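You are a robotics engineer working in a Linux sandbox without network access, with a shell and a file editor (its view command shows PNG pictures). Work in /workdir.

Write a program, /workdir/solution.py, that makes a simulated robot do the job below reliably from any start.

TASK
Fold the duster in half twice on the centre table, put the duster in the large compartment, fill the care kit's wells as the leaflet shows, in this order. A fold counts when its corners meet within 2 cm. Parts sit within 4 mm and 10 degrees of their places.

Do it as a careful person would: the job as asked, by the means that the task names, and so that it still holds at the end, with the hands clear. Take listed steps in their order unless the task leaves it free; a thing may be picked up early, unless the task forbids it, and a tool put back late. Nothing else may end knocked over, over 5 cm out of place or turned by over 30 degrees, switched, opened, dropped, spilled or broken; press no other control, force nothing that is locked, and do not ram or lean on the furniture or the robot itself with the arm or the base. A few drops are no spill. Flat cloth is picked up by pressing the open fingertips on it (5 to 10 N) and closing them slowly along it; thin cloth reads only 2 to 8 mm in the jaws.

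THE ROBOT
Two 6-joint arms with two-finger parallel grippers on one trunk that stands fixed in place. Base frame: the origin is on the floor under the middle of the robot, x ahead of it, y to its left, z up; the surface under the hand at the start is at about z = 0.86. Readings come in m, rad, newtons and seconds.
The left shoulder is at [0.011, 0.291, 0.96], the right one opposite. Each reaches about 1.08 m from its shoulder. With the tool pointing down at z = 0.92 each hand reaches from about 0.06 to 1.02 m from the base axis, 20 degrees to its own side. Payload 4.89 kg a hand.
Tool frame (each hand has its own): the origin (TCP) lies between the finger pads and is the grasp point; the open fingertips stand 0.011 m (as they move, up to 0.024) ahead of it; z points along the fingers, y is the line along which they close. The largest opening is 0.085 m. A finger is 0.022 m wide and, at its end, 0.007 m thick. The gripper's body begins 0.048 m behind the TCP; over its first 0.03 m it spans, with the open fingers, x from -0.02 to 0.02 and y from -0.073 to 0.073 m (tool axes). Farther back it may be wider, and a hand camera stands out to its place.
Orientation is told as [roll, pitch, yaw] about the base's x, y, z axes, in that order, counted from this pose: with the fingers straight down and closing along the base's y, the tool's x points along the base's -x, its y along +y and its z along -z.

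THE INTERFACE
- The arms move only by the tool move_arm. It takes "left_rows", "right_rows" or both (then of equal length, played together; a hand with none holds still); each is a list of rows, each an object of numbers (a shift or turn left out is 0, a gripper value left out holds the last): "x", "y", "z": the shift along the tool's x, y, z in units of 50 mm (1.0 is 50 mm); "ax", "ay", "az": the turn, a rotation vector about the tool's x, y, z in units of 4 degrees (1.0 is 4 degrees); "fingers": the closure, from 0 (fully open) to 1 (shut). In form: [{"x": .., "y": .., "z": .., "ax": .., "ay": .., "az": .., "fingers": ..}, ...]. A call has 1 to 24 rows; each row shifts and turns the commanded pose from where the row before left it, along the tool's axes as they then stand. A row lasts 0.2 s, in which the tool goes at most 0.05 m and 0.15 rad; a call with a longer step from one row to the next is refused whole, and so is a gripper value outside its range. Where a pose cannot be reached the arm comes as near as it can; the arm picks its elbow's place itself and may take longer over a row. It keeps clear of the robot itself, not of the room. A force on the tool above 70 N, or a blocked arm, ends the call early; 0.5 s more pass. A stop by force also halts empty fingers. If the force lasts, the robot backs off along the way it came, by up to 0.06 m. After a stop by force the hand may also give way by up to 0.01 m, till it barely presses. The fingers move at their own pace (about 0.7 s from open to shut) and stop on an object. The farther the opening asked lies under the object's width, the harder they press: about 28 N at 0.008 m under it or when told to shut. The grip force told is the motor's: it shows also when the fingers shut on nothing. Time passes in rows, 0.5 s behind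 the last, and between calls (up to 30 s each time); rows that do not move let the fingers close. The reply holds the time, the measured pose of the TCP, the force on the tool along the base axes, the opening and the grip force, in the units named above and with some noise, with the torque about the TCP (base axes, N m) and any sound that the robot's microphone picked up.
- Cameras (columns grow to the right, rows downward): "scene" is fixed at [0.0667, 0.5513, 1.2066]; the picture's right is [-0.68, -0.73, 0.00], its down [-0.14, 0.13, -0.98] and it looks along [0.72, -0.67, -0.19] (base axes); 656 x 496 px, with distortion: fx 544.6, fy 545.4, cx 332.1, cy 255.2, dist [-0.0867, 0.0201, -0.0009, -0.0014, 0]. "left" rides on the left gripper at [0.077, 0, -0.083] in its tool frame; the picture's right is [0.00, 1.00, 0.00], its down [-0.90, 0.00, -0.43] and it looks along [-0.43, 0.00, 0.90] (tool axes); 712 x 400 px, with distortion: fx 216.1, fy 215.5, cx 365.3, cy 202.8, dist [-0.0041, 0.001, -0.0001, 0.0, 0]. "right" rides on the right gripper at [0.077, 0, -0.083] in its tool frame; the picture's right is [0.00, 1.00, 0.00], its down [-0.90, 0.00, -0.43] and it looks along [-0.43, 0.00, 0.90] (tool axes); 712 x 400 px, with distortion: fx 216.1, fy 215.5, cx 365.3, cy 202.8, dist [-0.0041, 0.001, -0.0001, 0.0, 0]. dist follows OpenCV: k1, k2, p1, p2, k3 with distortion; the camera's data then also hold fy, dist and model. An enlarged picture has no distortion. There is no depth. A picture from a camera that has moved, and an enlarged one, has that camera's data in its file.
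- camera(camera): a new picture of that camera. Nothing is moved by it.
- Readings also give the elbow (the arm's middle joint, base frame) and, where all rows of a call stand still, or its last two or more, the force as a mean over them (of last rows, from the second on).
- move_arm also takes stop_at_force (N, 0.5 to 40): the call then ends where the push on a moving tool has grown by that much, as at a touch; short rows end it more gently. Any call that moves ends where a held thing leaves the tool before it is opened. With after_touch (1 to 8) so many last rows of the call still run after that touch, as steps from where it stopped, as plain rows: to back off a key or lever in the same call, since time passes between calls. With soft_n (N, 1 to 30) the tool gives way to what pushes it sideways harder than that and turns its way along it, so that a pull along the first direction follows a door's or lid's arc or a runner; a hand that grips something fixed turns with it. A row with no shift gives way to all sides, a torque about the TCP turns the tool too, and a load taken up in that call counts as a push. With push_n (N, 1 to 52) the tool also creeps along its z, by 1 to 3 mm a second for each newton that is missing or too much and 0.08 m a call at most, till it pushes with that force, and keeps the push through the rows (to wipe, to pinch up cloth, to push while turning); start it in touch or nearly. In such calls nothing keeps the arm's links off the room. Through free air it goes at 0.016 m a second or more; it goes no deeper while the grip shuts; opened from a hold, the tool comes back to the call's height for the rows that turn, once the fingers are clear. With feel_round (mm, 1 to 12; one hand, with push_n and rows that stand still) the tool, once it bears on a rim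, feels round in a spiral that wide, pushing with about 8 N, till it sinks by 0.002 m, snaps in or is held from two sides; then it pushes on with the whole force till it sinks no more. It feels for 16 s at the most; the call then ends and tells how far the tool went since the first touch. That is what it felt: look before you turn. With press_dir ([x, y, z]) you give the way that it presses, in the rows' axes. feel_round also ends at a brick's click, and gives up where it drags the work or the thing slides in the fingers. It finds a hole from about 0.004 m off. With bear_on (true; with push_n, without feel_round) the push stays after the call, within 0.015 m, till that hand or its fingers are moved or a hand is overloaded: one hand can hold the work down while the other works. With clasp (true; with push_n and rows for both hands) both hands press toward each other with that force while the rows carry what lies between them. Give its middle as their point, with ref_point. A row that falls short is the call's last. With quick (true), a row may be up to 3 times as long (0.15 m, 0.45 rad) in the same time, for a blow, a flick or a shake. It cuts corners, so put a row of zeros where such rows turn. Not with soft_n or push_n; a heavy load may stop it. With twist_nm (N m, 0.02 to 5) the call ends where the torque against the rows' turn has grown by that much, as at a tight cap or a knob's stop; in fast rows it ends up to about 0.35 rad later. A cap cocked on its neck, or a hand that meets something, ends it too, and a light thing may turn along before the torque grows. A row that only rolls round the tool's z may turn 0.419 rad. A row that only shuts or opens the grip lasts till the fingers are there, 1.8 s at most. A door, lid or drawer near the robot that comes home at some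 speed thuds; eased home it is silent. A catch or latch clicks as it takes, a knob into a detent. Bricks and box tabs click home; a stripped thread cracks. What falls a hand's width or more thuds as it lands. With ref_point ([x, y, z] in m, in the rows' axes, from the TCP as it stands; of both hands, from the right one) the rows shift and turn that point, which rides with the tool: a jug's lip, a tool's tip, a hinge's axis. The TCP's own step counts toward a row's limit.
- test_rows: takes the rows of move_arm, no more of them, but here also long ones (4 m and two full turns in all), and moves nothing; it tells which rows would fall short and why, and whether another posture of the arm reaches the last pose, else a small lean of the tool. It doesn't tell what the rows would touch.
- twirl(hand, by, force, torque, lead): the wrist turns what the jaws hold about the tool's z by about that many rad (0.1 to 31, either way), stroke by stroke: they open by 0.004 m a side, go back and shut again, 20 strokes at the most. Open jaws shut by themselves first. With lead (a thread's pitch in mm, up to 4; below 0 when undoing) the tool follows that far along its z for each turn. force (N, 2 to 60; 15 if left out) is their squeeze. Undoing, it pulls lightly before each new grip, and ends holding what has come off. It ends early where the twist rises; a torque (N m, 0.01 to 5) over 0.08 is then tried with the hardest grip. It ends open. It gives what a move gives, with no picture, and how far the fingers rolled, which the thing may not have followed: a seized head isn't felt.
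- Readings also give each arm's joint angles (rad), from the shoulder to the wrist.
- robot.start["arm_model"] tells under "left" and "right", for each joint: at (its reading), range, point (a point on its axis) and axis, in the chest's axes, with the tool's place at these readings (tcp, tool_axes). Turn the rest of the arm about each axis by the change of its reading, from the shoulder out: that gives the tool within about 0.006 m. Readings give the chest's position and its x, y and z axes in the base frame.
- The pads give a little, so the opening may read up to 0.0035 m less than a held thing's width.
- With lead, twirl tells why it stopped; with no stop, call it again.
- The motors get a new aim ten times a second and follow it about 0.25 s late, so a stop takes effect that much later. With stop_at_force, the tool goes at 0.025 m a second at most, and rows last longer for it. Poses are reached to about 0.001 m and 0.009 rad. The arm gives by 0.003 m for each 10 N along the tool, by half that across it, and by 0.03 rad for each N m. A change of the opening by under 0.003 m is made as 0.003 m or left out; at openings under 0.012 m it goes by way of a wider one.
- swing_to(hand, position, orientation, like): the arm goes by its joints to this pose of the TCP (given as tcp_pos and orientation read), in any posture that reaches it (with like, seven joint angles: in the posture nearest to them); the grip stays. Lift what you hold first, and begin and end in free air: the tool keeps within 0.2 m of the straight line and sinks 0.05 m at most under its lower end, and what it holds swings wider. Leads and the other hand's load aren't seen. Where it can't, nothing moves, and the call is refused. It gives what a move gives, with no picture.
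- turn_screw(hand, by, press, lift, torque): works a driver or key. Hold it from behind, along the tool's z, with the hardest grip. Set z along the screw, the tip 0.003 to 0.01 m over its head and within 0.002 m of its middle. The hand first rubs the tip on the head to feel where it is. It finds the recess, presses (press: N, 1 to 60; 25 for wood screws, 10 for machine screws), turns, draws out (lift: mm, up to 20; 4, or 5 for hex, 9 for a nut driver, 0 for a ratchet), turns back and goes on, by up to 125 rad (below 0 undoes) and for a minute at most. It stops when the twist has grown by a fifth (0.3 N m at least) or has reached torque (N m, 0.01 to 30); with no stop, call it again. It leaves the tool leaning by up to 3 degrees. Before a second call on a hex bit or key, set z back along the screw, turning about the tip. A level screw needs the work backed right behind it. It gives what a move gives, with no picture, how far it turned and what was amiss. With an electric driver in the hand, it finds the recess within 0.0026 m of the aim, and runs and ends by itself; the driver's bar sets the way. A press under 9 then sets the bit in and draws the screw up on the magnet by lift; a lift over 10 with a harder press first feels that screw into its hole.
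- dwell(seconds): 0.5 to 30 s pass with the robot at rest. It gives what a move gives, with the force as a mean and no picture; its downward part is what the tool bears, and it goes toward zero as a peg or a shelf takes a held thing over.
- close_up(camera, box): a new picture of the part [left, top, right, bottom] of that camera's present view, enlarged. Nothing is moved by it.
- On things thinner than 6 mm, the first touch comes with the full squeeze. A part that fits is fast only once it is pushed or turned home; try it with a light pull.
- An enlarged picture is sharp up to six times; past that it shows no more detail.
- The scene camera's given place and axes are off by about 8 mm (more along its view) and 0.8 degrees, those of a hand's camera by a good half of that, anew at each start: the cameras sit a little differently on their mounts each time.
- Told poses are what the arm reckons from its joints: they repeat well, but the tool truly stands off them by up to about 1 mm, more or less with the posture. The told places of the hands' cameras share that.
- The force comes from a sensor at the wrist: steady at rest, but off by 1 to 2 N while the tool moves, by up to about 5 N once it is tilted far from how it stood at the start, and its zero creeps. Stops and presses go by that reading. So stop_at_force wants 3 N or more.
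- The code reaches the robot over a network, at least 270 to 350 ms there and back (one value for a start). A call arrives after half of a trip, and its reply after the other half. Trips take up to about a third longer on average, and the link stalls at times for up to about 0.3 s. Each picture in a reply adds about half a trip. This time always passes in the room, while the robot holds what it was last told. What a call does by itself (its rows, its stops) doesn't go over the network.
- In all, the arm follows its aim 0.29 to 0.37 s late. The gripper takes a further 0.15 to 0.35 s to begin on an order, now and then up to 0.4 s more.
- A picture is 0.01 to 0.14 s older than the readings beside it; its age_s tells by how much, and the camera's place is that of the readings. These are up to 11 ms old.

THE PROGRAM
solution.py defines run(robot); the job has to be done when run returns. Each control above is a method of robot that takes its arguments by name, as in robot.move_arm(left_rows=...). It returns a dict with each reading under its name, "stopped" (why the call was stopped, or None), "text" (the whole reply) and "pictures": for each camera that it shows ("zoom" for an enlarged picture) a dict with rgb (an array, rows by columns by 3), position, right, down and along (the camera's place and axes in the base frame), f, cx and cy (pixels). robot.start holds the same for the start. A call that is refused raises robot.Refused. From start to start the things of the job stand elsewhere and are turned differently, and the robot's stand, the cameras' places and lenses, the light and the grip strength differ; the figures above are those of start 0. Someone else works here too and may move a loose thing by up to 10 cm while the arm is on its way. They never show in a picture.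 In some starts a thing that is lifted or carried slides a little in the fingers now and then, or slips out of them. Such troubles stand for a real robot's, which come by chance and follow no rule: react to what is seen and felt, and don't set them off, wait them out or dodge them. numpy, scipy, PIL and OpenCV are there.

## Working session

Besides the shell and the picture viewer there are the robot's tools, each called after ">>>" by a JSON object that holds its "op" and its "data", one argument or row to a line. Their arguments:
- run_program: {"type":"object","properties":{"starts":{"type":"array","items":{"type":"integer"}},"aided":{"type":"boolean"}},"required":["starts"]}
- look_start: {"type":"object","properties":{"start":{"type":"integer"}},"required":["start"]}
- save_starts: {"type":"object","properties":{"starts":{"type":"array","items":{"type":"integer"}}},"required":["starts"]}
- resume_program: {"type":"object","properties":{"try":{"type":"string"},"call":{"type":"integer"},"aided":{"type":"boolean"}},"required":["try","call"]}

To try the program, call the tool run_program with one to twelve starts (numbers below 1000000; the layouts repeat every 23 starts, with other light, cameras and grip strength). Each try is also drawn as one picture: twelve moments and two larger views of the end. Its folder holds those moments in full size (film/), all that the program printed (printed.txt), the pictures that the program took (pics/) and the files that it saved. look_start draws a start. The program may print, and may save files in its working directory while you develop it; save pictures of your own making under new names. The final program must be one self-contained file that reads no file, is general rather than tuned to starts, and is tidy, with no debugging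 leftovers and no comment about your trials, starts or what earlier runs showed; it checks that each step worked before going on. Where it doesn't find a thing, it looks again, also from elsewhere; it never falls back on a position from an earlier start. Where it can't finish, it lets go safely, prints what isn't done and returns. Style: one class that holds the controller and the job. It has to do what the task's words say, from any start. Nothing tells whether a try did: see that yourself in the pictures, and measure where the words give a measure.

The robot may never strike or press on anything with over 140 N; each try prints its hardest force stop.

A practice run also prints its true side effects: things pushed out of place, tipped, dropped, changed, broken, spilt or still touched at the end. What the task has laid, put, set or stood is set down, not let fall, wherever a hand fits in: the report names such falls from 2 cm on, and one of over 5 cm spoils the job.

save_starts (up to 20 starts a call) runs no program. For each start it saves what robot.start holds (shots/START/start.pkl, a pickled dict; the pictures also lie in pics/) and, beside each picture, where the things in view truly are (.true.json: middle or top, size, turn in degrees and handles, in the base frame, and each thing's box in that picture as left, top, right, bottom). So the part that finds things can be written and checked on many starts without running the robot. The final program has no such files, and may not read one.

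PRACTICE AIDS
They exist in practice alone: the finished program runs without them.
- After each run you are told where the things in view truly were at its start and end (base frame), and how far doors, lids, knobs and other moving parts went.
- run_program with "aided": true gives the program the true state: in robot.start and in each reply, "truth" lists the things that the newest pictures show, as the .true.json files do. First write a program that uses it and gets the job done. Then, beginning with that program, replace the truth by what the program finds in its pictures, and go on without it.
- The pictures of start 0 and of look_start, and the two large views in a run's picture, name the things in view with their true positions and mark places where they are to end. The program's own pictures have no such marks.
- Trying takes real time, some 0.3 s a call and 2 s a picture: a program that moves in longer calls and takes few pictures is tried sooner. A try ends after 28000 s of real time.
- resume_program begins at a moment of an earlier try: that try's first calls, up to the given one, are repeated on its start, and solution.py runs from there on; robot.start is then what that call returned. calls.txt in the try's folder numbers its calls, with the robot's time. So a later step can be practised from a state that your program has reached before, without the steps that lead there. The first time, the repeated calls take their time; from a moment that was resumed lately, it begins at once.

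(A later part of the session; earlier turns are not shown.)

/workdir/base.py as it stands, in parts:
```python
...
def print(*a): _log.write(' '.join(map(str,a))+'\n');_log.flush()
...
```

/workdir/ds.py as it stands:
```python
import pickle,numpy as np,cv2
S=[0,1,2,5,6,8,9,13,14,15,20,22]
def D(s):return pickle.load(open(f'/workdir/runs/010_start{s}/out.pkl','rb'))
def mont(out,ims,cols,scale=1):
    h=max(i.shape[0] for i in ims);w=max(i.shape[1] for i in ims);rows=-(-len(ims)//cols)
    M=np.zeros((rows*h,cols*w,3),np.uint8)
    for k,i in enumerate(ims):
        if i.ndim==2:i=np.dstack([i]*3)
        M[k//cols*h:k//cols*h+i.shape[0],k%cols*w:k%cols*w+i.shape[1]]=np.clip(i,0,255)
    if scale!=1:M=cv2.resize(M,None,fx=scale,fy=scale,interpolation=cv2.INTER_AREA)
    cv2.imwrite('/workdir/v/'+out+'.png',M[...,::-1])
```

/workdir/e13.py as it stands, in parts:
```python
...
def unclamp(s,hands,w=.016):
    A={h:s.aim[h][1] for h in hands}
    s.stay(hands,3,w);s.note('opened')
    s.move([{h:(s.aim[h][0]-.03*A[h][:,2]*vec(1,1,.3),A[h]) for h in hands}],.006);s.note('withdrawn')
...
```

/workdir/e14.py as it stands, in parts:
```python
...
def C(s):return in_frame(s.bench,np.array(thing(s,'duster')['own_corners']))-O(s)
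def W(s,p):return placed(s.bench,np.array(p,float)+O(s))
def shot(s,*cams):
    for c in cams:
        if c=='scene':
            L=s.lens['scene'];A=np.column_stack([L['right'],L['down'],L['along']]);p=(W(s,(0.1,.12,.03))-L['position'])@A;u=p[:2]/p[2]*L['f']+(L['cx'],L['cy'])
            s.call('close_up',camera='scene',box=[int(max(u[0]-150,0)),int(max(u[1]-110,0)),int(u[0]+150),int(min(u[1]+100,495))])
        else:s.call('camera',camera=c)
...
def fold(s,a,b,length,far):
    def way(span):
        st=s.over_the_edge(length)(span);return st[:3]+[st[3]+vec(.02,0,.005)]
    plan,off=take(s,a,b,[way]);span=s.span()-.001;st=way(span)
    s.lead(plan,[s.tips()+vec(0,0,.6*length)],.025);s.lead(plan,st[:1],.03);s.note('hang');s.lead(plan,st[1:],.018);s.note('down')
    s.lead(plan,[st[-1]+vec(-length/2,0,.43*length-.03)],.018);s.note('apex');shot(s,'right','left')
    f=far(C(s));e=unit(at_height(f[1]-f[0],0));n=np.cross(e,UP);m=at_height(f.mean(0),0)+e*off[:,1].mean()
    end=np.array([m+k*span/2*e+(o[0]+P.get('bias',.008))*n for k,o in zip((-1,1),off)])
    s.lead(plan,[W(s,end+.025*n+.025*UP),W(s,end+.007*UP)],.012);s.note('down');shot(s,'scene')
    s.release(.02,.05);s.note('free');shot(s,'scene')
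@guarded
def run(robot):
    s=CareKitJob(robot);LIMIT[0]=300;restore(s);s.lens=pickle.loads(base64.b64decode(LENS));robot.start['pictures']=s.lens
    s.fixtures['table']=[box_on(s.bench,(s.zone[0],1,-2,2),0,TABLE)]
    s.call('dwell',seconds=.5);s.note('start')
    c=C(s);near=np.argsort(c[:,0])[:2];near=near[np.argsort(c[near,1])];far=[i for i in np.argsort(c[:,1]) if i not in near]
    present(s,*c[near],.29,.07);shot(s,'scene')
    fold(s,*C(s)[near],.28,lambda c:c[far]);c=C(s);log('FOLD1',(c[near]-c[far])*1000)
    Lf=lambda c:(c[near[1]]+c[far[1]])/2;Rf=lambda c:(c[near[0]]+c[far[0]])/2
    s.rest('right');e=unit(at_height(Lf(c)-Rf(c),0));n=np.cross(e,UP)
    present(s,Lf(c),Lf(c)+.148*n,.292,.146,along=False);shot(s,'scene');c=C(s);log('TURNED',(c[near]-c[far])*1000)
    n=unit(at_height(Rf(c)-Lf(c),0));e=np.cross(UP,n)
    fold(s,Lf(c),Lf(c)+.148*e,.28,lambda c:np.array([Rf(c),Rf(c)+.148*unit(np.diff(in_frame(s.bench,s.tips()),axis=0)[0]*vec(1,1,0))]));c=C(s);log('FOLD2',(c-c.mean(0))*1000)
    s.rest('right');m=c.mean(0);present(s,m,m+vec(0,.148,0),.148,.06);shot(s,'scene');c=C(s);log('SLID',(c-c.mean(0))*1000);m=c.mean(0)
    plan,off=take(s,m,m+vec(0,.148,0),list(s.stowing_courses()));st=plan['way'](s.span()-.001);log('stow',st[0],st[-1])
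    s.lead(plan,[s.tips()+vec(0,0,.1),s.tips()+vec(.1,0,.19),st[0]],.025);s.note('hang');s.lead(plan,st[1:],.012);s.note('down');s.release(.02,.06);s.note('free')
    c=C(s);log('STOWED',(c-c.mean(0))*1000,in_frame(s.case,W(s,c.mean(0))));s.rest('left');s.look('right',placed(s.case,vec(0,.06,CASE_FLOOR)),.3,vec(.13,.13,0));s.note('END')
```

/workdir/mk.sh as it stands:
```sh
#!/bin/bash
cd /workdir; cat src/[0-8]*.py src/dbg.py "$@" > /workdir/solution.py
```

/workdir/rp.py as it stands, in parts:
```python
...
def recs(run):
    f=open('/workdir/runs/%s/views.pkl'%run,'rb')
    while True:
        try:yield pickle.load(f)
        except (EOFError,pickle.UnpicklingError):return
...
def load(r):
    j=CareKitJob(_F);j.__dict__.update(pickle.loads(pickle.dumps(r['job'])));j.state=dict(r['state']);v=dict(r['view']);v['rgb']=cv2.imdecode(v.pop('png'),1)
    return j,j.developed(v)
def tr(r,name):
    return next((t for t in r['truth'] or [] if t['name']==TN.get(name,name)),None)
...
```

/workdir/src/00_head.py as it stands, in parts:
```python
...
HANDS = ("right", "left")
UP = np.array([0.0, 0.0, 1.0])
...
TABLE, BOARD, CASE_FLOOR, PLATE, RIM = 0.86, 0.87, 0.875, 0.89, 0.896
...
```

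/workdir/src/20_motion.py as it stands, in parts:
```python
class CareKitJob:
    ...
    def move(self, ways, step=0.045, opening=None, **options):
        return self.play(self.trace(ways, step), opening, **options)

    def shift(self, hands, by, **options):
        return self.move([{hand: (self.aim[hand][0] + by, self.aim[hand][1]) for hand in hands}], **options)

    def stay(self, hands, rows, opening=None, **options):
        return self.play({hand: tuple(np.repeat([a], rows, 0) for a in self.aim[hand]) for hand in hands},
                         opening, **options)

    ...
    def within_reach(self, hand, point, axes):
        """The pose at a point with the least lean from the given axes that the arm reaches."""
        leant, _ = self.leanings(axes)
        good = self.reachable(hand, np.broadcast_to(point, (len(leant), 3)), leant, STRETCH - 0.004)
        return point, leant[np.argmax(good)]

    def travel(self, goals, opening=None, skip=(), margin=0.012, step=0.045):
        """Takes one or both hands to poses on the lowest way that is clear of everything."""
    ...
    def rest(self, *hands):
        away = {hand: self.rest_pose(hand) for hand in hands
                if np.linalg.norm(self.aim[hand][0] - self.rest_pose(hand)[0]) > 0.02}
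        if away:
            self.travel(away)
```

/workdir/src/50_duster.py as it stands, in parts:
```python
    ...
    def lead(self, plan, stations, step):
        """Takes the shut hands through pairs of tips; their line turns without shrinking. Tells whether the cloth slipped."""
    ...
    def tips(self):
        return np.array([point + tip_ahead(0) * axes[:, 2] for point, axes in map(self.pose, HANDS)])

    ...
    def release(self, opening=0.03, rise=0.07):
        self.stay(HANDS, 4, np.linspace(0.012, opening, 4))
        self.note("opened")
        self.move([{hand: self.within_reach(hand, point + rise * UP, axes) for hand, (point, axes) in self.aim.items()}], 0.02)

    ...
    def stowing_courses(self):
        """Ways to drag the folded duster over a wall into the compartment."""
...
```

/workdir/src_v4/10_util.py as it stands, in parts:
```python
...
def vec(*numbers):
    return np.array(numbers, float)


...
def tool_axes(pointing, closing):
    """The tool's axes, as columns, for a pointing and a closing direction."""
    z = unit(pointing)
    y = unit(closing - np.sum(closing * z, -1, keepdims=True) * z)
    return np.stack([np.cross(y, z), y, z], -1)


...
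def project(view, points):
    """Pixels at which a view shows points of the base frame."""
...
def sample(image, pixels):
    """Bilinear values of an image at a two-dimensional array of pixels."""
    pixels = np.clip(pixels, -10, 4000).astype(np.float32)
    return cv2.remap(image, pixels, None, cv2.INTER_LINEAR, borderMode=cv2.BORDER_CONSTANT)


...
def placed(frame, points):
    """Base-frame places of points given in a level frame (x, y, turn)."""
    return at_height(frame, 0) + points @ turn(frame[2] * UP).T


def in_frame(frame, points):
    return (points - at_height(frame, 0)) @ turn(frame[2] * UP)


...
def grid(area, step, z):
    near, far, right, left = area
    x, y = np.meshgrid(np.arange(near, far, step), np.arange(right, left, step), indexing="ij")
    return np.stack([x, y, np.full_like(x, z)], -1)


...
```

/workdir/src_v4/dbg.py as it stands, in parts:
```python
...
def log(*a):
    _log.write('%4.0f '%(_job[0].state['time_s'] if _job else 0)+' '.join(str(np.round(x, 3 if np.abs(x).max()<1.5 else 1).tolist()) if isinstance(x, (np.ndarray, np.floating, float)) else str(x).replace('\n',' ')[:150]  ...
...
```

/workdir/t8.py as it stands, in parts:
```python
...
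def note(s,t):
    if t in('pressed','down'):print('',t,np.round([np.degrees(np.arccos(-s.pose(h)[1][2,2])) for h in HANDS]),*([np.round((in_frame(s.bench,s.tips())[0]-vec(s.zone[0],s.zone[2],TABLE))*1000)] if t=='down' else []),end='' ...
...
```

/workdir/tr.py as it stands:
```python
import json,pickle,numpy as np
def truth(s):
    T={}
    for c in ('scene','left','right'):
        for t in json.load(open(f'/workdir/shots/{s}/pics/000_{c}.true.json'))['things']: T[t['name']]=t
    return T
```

View /workdir/v/a.png

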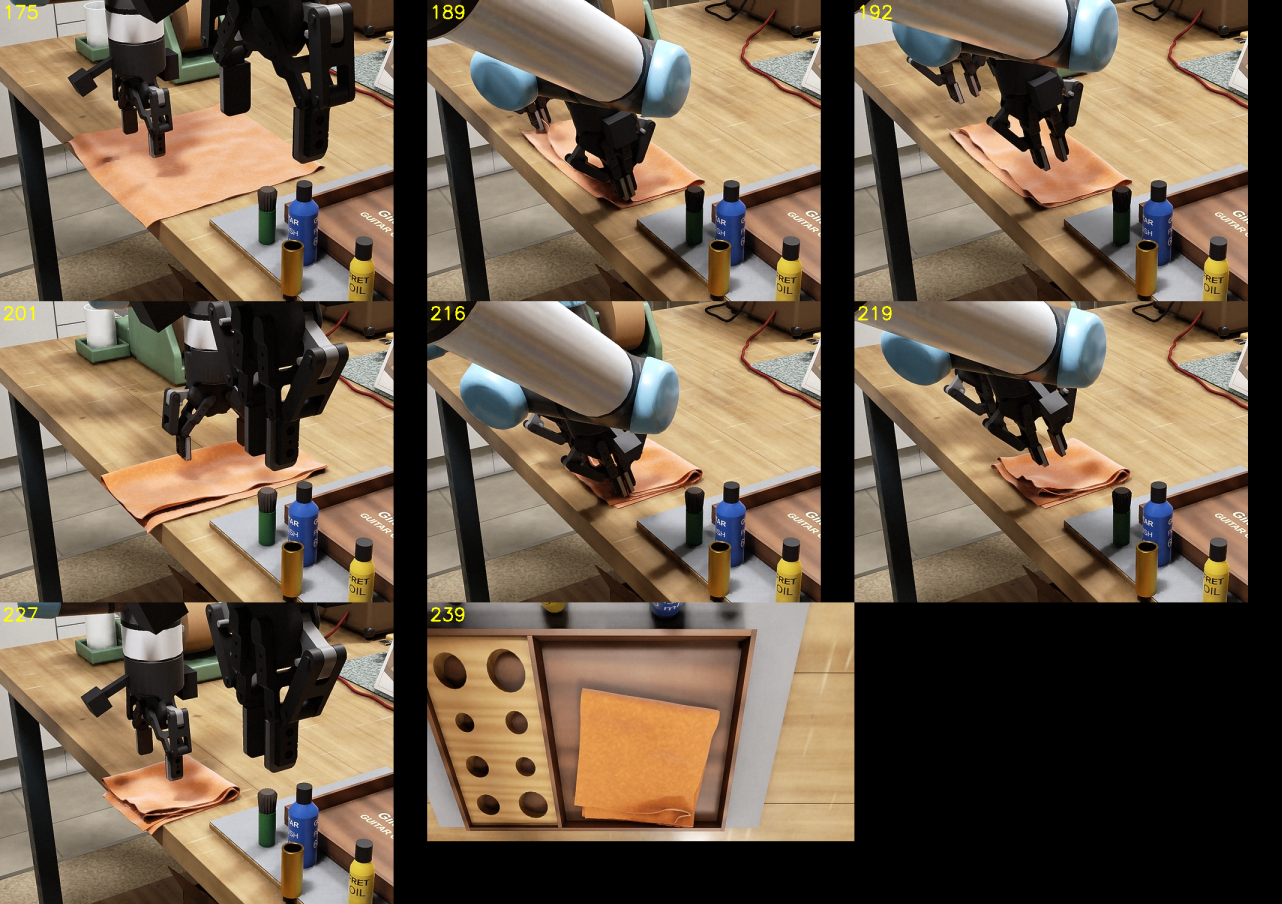

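```bash
cd /workdir && ls runs/021_start21/pics | grep png | tail -16 | tr '\n' ' '; python3 - <<'E'
import cv2,glob,numpy as np
from ds import mont
R=lambda n:cv2.imread(glob.glob(f'runs/021_start21/pics/{n}_*.png')[0])[...,::-1]
ims=[cv2.resize(R(n)[y:y+200,x:x+300],None,fx=2,fy=2,interpolation=cv2.INTER_CUBIC) for n,x,y in((192,130,170),(201,140,230),(219,180,190),(227,140,230))]
fs=sorted(glob.glob('runs/021_start21/pics/18*_right.png')+glob.glob('runs/021_start21/pics/18*_left.png'))[-2:]
ims+=[cv2.imread(f)[...,::-1][:,56:656] for f in fs]
mont('a',ims,2,0.9)
E
```

```text
168_zoom.png 175_zoom.png 186_right.png 187_left.png 189_zoom.png 192_zoom.png 201_zoom.png 213_right.png 214_left.png 216_zoom.png 219_zoom.png 227_zoom.png 239_zoom.png 
```

View /workdir/v/a.png

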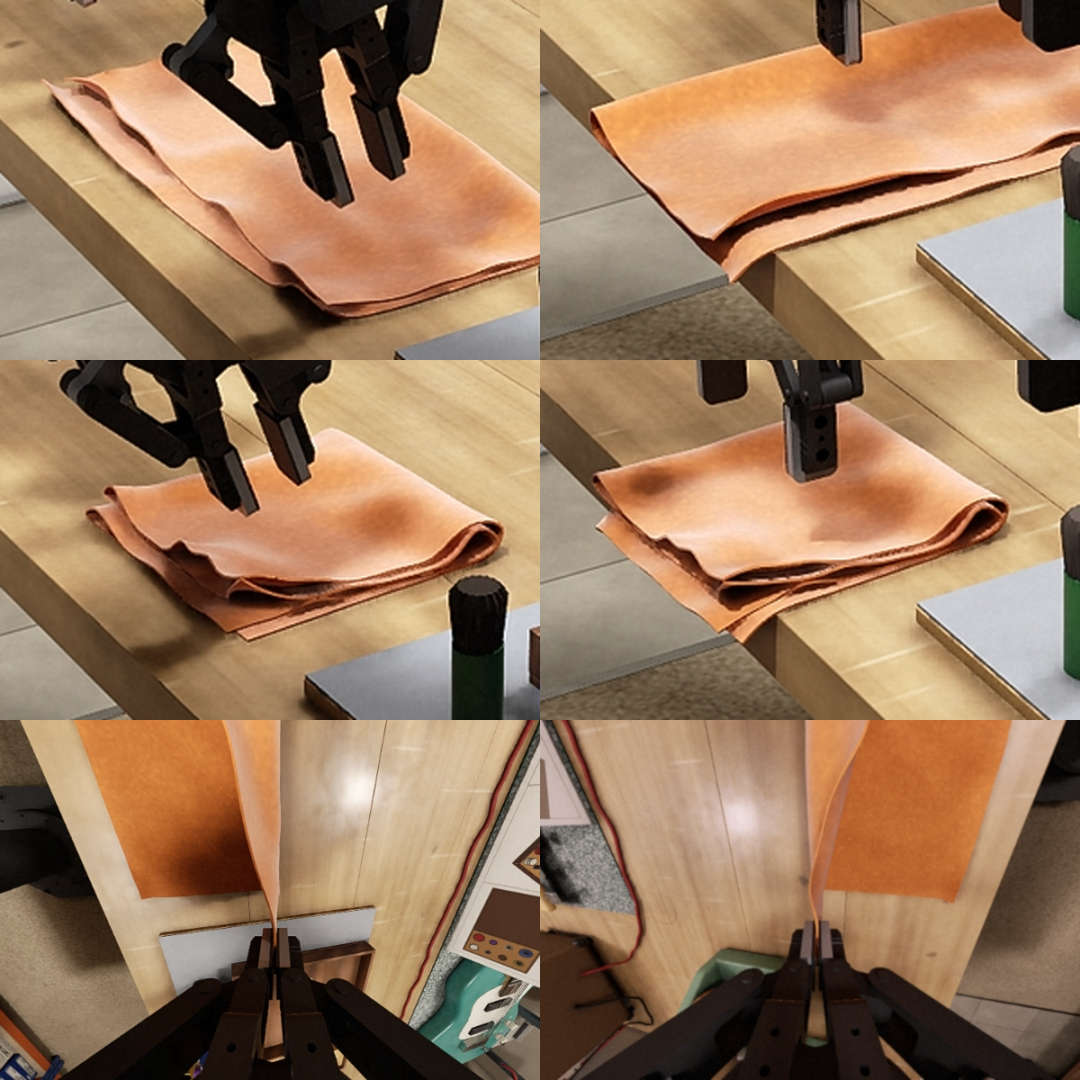

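```bash
cd /workdir && python3 - <<'E'
s=open('e14.py').read()
s=s.replace('''s.lead(plan,[W(s,end+.025*n+.025*UP),W(s,end+.007*UP)],.012);s.note('down');shot(s,'scene')
    s.release(.02,.05);s.note('free');shot(s,'scene')''','''plan['lean']=.8
    s.lead(plan,[W(s,end+.03*n+.03*UP),W(s,end+.007*UP)],.012);s.note('down');shot(s,'scene')
    unclamp(s);shot(s,'scene')''')
s=s.replace('''@guarded''','''def unclamp(s,w=.012):
    a=dict(s.aim);j=lambda w,b:{h:(p+w/2*np.sign(A[2,1])*A[:,1]-b*A[:,2],A) for h,(p,A) in a.items()}
    s.move([j(w/2,0),j(w,0),j(w,0),j(w,0)],opening=w);s.note('opened');s.move([j(w,.035)],.006);s.note('free');s.shift(HANDS,.03*UP)
def pat(s,p):
    s.rest('right');A=tool_axes(-UP,vec(0,1,0));q=W(s,(p[0],p[1],.024));s.travel({'left':s.within_reach('left',q+.04*UP,A)},0.);s.shift(['left'],-.03*UP,step=.008);s.stay(['left'],8,push_n=5);s.note('pressed');s.shift(['left'],.04*UP,step=.015);s.note('patted')
@guarded''')
s=s.replace("    s.lead(plan,[s.tips()+vec(0,0,.6*length)]","    plan['lean']=0\n    s.lead(plan,[s.tips()+vec(0,0,.6*length)]").replace("    s.lead(plan,[st[-1]+vec(-length/2","    plan['lean']=.2\n    s.lead(plan,[st[-1]+vec(-length/2")
s=s.replace("    s.rest('right');m=c.mean(0);present","    pat(s,c.mean(0)+vec(.014,.012,0));c=C(s);m=c.mean(0);present")
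s=s.replace("list(s.stowing_courses())","[x for x in s.stowing_courses() if (x[1](.1)[-1]-x[1](.1)[0])[0,0]<-.1]").replace("s.note('hang');s.lead(plan,st[1:],.012);s.note('down');s.release(.02,.06);s.note('free')","s.note('hang');plan['lean']=.6;s.lead(plan,st[1:],.012);s.note('down');log([s.aim[h][1][:,2].round(2) for h in HANDS]);unclamp(s)")
open('e14.py','w').write(s)
E
./mk.sh state.py lens.py e14.py; python3 -c "import solution"; rm -f log.txt views.pkl
```

```text
(no output)
```

>>> {"op": "resume_program", "data": {
  "try": "018_start21",
  "call": 132,
  "aided": true
}}

```text
start 21: the program ran to its end; ended at 503 s after 72 calls; force stops 0; side effects: none; picture: runs/022_start21/film.png
truly, at the start (base frame, m): duster middle [0.706, 0.252, 0.882], its own corners [[0.671, 0.142, 0.861], [0.744, 0.218, 0.861], [0.753, 0.353, 0.861], [0.657, 0.2, 0.861]], 18% lying open; centre table top [1.015, 0.1, 0.86], turned 90.0 degrees; large compartment top [0.779, -0.161, 0.875], turned -90.0 degrees; polish bottle middle [0.598, -0.014, 0.92], turned 68.0 degrees; fret oil bottle middle [0.714, -0.018, 0.911], turned -43.0 degrees; dusting brush middle [0.63, -0.083, 0.906], turned 53.0 degrees; guitar slide middle [0.598, -0.182, 0.899], turned -8.0 degrees; bridge pin tube middle [0.57, -0.293, 0.871], turned 90.0 degrees; lube stick middle [0.642, -0.34, 0.893], turned 75.0 degrees; pick tin middle [0.712, -0.432, 0.887], turned 6.0 degrees; wax pot middle [0.615, -0.435, 0.888], turned 83.0 degrees; packing work board middle [0.745, -0.22, 0.865], turned -90.0 degrees; care kit case middle [0.779, -0.22, 0.883], turned -90.0 degrees
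truly, at the end (base frame, m): duster middle [0.756, -0.164, 0.881], its own corners [[0.693, -0.233, 0.898], [0.68, -0.221, 0.896], [0.68, -0.229, 0.883], [0.693, -0.223, 0.894]], 25% lying open; centre table top [1.015, 0.1, 0.86], turned 90.0 degrees; large compartment top [0.779, -0.161, 0.875], turned -90.0 degrees; polish bottle middle [0.643, -0.138, 0.92], turned 68.0 degrees; fret oil bottle middle [0.643, -0.245, 0.911], turned -63.0 degrees; dusting brush middle [0.63, -0.083, 0.906], turned 53.0 degrees; guitar slide middle [0.598, -0.182, 0.899], turned -8.0 degrees; bridge pin tube middle [0.57, -0.293, 0.871], turned 90.0 degrees; lube stick middle [0.642, -0.34, 0.893], turned 75.0 degrees; pick tin middle [0.712, -0.432, 0.887], turned 6.0 degrees; wax pot middle [0.615, -0.435, 0.888], turned 83.0 degrees; care kit case middle [0.779, -0.22, 0.883], turned -90.0 degrees; packing work board middle [0.745, -0.22, 0.865], turned -90.0 degrees; guitar lead middle [1.122, -0.127, 0.876]; care kit leaflet middle [1.164, 0.072, 0.993], turned -90.0 degrees
truly, parts that move: gummed tape dispenser lever turns from 0 (shut) to 40 (open) degrees: -0 at the start, -0 to -0 on the way, -0 at the end; guitar g tuning peg turns from -360 (shut) to 360 (open) degrees: 0 at the start, 0 to 0 on the way, 0 at the end; guitar high e string slides from 0 (shut) to 4 (open) mm: -0 at the start, -0 to -0 on the way, -0 at the end
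```

```bash
cd /workdir && d=$(ls -d runs/*|tail -1) && echo $d && cut -c1-170 $d/log.txt | sed 's/ F *$//' | tail -n +5
```

```text
runs/022_start21
 338 plan 0.0 (1, -1)
 347 under 0.99 (275,338,1) (273,52,1) (-14,46,18) (-12,334,23) | tips (21,57,19) (22,325,19) w [56.3, 56.0]
 350 clamped 0.99 (270,341,1) (267,51,1) (-18,48,21) (-18,333,21) | tips (-2,58,6) (-2,324,5) w [1.9, 1.9]
 355 hang 0.11 (-37,342,56) (-39,52,60) (-43,47,352) (-39,332,351) | tips (-43,57,330) (-39,323,329) w [1.9, 1.9]
 364 down 0.93 (39,340,10) (46,47,12) (299,47,52) (303,329,49) | tips (303,57,31) (303,320,27) w [1.9, 1.9] F [[1, -1, 1], [-1, 0, 0]]
 367 apex 0.54 (39,340,10) (45,47,11) (157,46,143) (159,331,144) | tips (161,55,122) (164,322,122) w [1.9, 1.9]
 372 down 0.52 (29,340,10) (46,47,12) (55,52,27) (49,337,29) | tips (69,62,11) (64,328,12) w [1.9, 1.9] F [[2, 0, 2], [0, -2, 2]]
 374 opened 0.52 (29,340,10) (46,47,11) (57,52,30) (55,336,31) | tips (73,62,15) (69,329,16) w [12.2, 12.2]
 376 free 0.52 (30,340,11) (44,47,9) (46,50,9) (43,339,9) | tips (50,62,41) (46,328,42) w [12.2, 12.2]
 378 FOLD1 [[2.0, 3.0, 0.0], [13.0, -0.9, -2.0]]
 390 pressed 0.52 (30,340,11) (44,47,9) (46,50,9) (43,339,9) | tips (-100,-359,287) (115,198,-11) w [12.2, 85.8] F [[1, 0, 0], [-2, 0, 9]]
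 398 down 0.52 (-15,37,-5) (275,43,9) (273,45,10) (-16,54,8) | tips (-100,-359,287) (128,119,-11) w [12.2, 86.1] F [[1, 0, 0], [2, 0, 6]]
 400 slid 0.51 (-16,37,-5) (275,42,9) (273,45,10) (-17,54,7) | tips (-100,-359,287) (126,120,26) w [12.2, 85.1]
 400 TURNED [[-2.0, 3.0, 1.0], [-1.1, 17.0, 12.0]]
 400 plan 0.08 (-1, 1)
 411 under 0.51 (-10,40,21) (275,42,9) (273,45,10) (-13,58,22) | tips (20,61,19) (21,178,20) w [56.3, 56.3]
 414 clamped 0.5 (-15,40,20) (269,51,9) (267,54,10) (-20,56,21) | tips (-4,59,5) (-2,180,5) w [3.5, 2.9]
 419 hang 0.06 (-43,38,347) (-30,61,53) (-28,59,54) (-43,56,350) | tips (-42,58,329) (-42,178,332) w [2.6, 2.6]
 428 down 0.45 (299,35,48) (48,36,2) (49,27,1) (298,52,53) | tips (301,55,31) (302,176,29) w [2.6, 2.6] F [[1, 0, 0], [-1, 0, 0]]
 431 apex 0.28 (158,34,139) (48,35,2) (50,27,1) (157,52,144) | tips (162,55,122) (162,175,121) w [2.6, 2.6]
 436 down 0.27 (59,26,26) (37,38,2) (40,29,1) (57,43,31) | tips (71,46,12) (71,165,12) w [2.6, 2.6] F [[2, 0, 3], [-1, -1, 3]]
 438 opened 0.27 (65,28,32) (38,38,3) (41,29,1) (60,45,35) | tips (75,46,15) (76,165,16) w [12.8, 12.5]
 440 free 0.27 (49,25,10) (38,37,2) (41,29,1) (49,39,12) | tips (56,43,44) (53,167,43) w [12.5, 12.5]
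 441 FOLD2 [[4.8, -7.5, 3.8], [-6.3, 4.5, -4.3], [-3.2, -3.5, -5.3], [4.7, 6.5, 5.8]]
 454 pressed 0.27 (50,24,3) (38,37,3) (41,29,1) (48,38,4) | tips (-98,-361,285) (58,44,5) w [12.5, 0.0] F [[0, 0, 0], [0, 0, 5]]
 455 patted 0.27 (49,25,9) (38,37,2) (41,29,1) (49,39,10) | tips (-98,-361,285) (58,45,43) w [12.5, 0.0]
 460 pressed 0.27 (49,25,10) (38,37,2) (41,29,1) (49,39,11) | tips (-98,-361,285) (106,106,-9) w [12.5, 85.8] F [[1, 0, 0], [-2, 1, 5]]
 463 down 0.28 (-13,38,7) (-24,50,-2) (-20,43,-7) (-14,52,12) | tips (-98,-361,285) (43,120,-9) w [12.5, 85.1] F [[1, 0, 0], [2, 0, 6]]
 464 slid 0.28 (-13,38,5) (-23,50,-6) (-19,42,-9) (-14,52,11) | tips (-98,-361,285) (41,120,29) w [12.5, 84.8]
 464 SLID [[4.3, -7.5, 4.8], [-5.8, 4.5, -6.3], [-1.7, -3.5, -9.3], [3.2, 6.5, 10.8]]
 464 plan 0.402 (-1, 1)
 472 under 0.26 (0,40,32) (-16,51,26) (-7,43,11) (-2,54,32) | tips (20,62,20) (22,179,20) w [56.0, 56.0]
 476 clamped 0.25 (-13,40,24) (-26,53,24) (-14,44,10) (-16,54,24) | tips (-3,61,5) (-1,181,4) w [9.3, 8.3]
 476 stow [[0.87, -0.221, 1.055], [0.87, -0.102, 1.055]] [[0.72, -0.22, 0.887], [0.72, -0.102, 0.887]]
 483 hang 0.08 (322,-244,216) (312,-231,222) (314,-239,205) (320,-230,217) | tips (322,-224,194) (323,-105,198) w [9.0, 5.1]
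 488 down 0.21 (170,-241,49) (168,-229,58) (169,-236,42) (172,-227,51) | tips (173,-222,29) (174,-103,30) w [5.1, 5.8] F [[2, 0, 2], [2, -1, 3]]
 488 [array([ 0.1 , -0.  , -0.99]), array([ 0.25, -0.18, -0.95])]
 490 opened 0.21 (183,-241,50) (171,-228,58) (172,-238,40) (180,-229,50) | tips (178,-222,28) (179,-102,30) w [12.5, 11.5]
 492 free 0.25 (145,-235,38) (132,-223,36) (132,-231,23) (145,-225,34) | tips (175,-221,62) (169,-96,63) w [12.5, 11.5]
 494 STOWED [[6.5, -6.5, 5.3], [-6.5, 5.5, 3.3], [-6.5, -2.5, -9.8], [6.5, 3.5, 1.3]] [-0.093, -0.007, 0.893]
 502 END 0.25 (145,-235,38) (132,-223,36) (132,-231,23) (145,-225,34) | tips (264,-162,204) (-98,356,287) w [85.1, 11.5]
```

```bash
cd /workdir
grep -h STOP runs/018_*/log.txt | cut -c5-260 | sed 's/[0-9]\+\.\?[0-9]*/N/g' | sort | uniq -c | sort -rn | head -6; grep -h -B4 -A2 "STOP.*orce" runs/018_start11/log.txt | cut -c1-200 | head -12
cat > tmp/a.py <<'E'
from rp import *
for s in (3,4,5,7,10,11,16,17,18,19,21,27):
    out=[]
    for r in [r for r in recs(f'018_start{s}') if r['by'][0]=='see_duster'][:4]:
        j,v=load(r);near,far,right,left=j.zone;t=tr(r,'centre table')
        true=in_frame(j.bench,vec(t['top'][0]-.465,j.bench[1]+right+.2,0))[0]
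        cells=grid((near-.02,near+.02,right+.02,right+.38),.0005,TABLE)
        T=sample(v['tones'],project(v,placed(j.bench,cells)))
        g=np.median(np.linalg.norm(T[2:]-T[:-2],axis=-1),1);e=cells[1+np.argmax(g),0,0]
        out.append('%.1f(%.2f/%.2f)'%((e-true)*1000,g.max(),np.median(g)))
    print(s,'old %.1f'%((near-true)*1000),*out,in_frame(j.bench,v['position']).round(2))
E
PYTHONPATH=.:$PYTHONPATH python3 tmp/a.py
```

```text
      7  STOP None ['right hand out of reach, approached as far as the arm can: row N (row N: the arm would meet the other arm; short by N m and N rad)'] [(N, N), (N, N)]
      6  STOP stopped in row N (left hand): the arm was blocked (arm near the other arm); the commanded pose is now the measured one ['left hand out of reach, approached as far as the arm can: row N (row N: the arm would meet the other arm; short by N m and
      5  STOP None ['left hand out of reach, approached as far as the arm can: row N (row N: the arm would meet the other arm; short by N m and N rad)'] [(N, N), (N, N)]
      3  STOP stopped in row N (right hand): the held thing left the tool; the commanded pose is now the measured one [] [(N, N), (N, -N)]
      2  STOP stopped in row N (right hand): the held thing left the tool; the commanded pose is now the measured one [] [(N, N), (N, N)]
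      2  STOP stopped in row N (right hand): the held thing left the tool; the commanded pose is now the measured one [] [(N, -N), (N, -N)]
 226 shut 0.59 (293,48,5) (121,216,15) (256,458,6) (181,313,3) | tips (124,219,2) (263,448,8) w [2.3, 5.3] F 
 227 STOP stopped in row 3 (left hand): the held thing left the tool; the commanded pose is now the measured one [] [(0.749, 2.64), (0.648, -1.03)]
 227 lifted 0.6 (293,48,5) (121,215,31) (258,459,4) (179,312,4) | tips (123,219,17) (263,449,23) w [2.3, 0.0] F 
 230 up 0.33 (60,101,15) (120,215,200) (94,375,5) (139,282,104) | tips (123,219,187) (262,449,189) w [2.3, 0.0] F 
 235 STOP stopped in row 8 (left hand): the force on the tool passed its limit at 70 N (the readings are from after the stop); the commanded pose is now the mea [] [(0.751, 2.57), (0.76, -1.02)]
 238 opened 0.3 (118,169,14) (216,222,65) (95,292,4) (194,251,9) | tips (233,220,57) (369,437,65) w [30.4, 29.0] F 
 247 SEEN 0 0.30 0.187 0.183 0.3 (118,169,14) (199,261,30) (95,292,4) (195,251,7) | tips (-144,-259,285) (174,303,361) w [85.1, 84.8] F 
3 old -4.7 -1.2(0.26/0.02) -1.2(0.25/0.02) -1.2(0.26/0.02) -1.2(0.26/0.02) [-0.1   0.51  1.32]
4 old -2.6 -1.1(0.30/0.01) -1.1(0.29/0.01) -1.1(0.29/0.02) -1.1(0.29/0.02) [-0.11  0.47  1.33]
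5 old 2.4 -0.6(0.16/0.01) -0.6(0.16/0.01) -1.6(0.15/0.01) -0.6(0.16/0.01) [-0.11  0.51  1.33]
7 old 7.6 -11.9(0.16/0.01) 0.1(0.15/0.01) 0.1(0.14/0.01) 0.1(0.13/0.01) [-0.19  0.5   1.31]
10 old -6.2 -0.2(0.17/0.02) -0.2(0.16/0.02) -0.2(0.18/0.02) -0.2(0.17/0.02) [-0.13  0.5   1.33]
11 old 0.1 1.1(0.08/0.02) 1.6(0.07/0.02) 1.1(0.08/0.02) 1.1(0.08/0.02) [-0.16  0.54  1.32]
16 old -4.3 -1.3(0.05/0.02) -2.3(0.05/0.02) -2.3(0.04/0.02) -1.3(0.05/0.02) [-0.12  0.51  1.32]
17 old 1.8 -0.7(0.27/0.01) -0.2(0.26/0.02) -0.7(0.26/0.01) -0.2(0.27/0.02) [-0.11  0.51  1.34]
18 old -4.4 -1.4(0.24/0.02) -1.4(0.23/0.02) -1.4(0.24/0.02) -0.9(0.24/0.02) [-0.11  0.5   1.33]
19 old 0.4 0.4(0.28/0.01) 0.4(0.29/0.02) 0.4(0.28/0.02) 0.4(0.28/0.01) [-0.19  0.5   1.32]
21 old 0.3 0.8(0.21/0.02) 0.8(0.20/0.02) 0.8(0.19/0.02) 1.3(0.20/0.02) [-0.1   0.51  1.33]
27 old 0.3 -2.2(0.16/0.01) -2.2(0.17/0.01) -2.7(0.16/0.01) -2.2(0.16/0.01) [-0.11  0.46  1.33]
```

```bash
cd /workdir && cat > tmp/a.py <<'E'
from rp import *
r=[r for r in recs(f'018_start7') if r['by'][0]=='see_duster'][0];j,v=load(r);print(in_frame(j.bench,v['position']),j.zone)
r2=[r for r in recs(f'018_start16') if r['by'][0]=='see_duster'][0];j2,v2=load(r2)
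r3=[r for r in recs(f'018_start16') if r['by'][0]=='see_duster'][-1];j3,v3=load(r3)
r4=[r for r in recs(f'022_start21')][-1];j4,v4=load(r4)
mont('a',[v['rgb'],v2['rgb'],v3['rgb'],v4['rgb']],2,0.7)
E
PYTHONPATH=.:$PYTHONPATH python3 tmp/a.py; cat t6.py | head -30
```

```text
[-0.19109935  0.50393059  1.3174044 ] (np.float64(-0.22399999999999964), np.float64(0.20400000000000024), np.float64(0.22200000000000034), np.float64(0.6860000000000007))
# planner test on true layouts with the kinematic stand-in
import sys,time,os
os.chdir('tmp');sys.path.insert(0,'..')
from solution import *
import fake
from tr import truth
def tpose(t,c,n):
    m=vec(*t['centre']);h=CareKitJob.length(n)
    if t['tilt']<5:a=UP
    else:
        a=heading(np.radians(t['yaw']+90))
        rel=m-c;out=vec(0,1,0) if rel[1]>.17 else vec(0,-1,0) if (rel[1]<-.3 and abs(a[1])>.7) else vec(-1,0,0)
        if t['tilt']<60:a=np.cos(np.radians(t['tilt']))*UP+np.sin(np.radians(t['tilt']))*out
        else:a=a*np.sign(a@out)
    return {'foot':m-a*h/2,'axis':a,'mark':1}
_sk=CareKitJob.skimming;_pl=CareKitJob.play;F={};last=[0]
def sk(s,w):
    r=_sk(s,w);F[id(r[0])]=(r,len(w));return r
def pl(s,p,*a,**k):
    if id(p.get('right',[0])[0]) in F:r,n=F[id(p['right'][0])];last[0]='(%d,%dr,%.0f)'%(n,len(r[2]),r[2].max()*1000)
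    return _pl(s,p,*a,**k)
CareKitJob.skimming=sk;CareKitJob.play=pl
def world(s):
    T=truth(s);c=vec(*T['large compartment']['top']);j=CareKitJob(fake.Fake(s));j.set_case(vec(c[0],c[1]-.059,0));j.bench=j.case;j.board=(-.182,.114,-.222,.222)
    j.fixtures['board']=[box_on(j.bench,j.board,TABLE,BOARD)]
    j.parts={n:tpose(T[TN[n]],c,n) for n in PARTS if TN[n] in T};j.rest('left');return j
if __name__=='__main__':
  for s in (map(int,sys.argv[1:]) if len(sys.argv)>1 else range(23)):
    j=world(s);o=[];t0=time.time()
    for n in PARTS:
```

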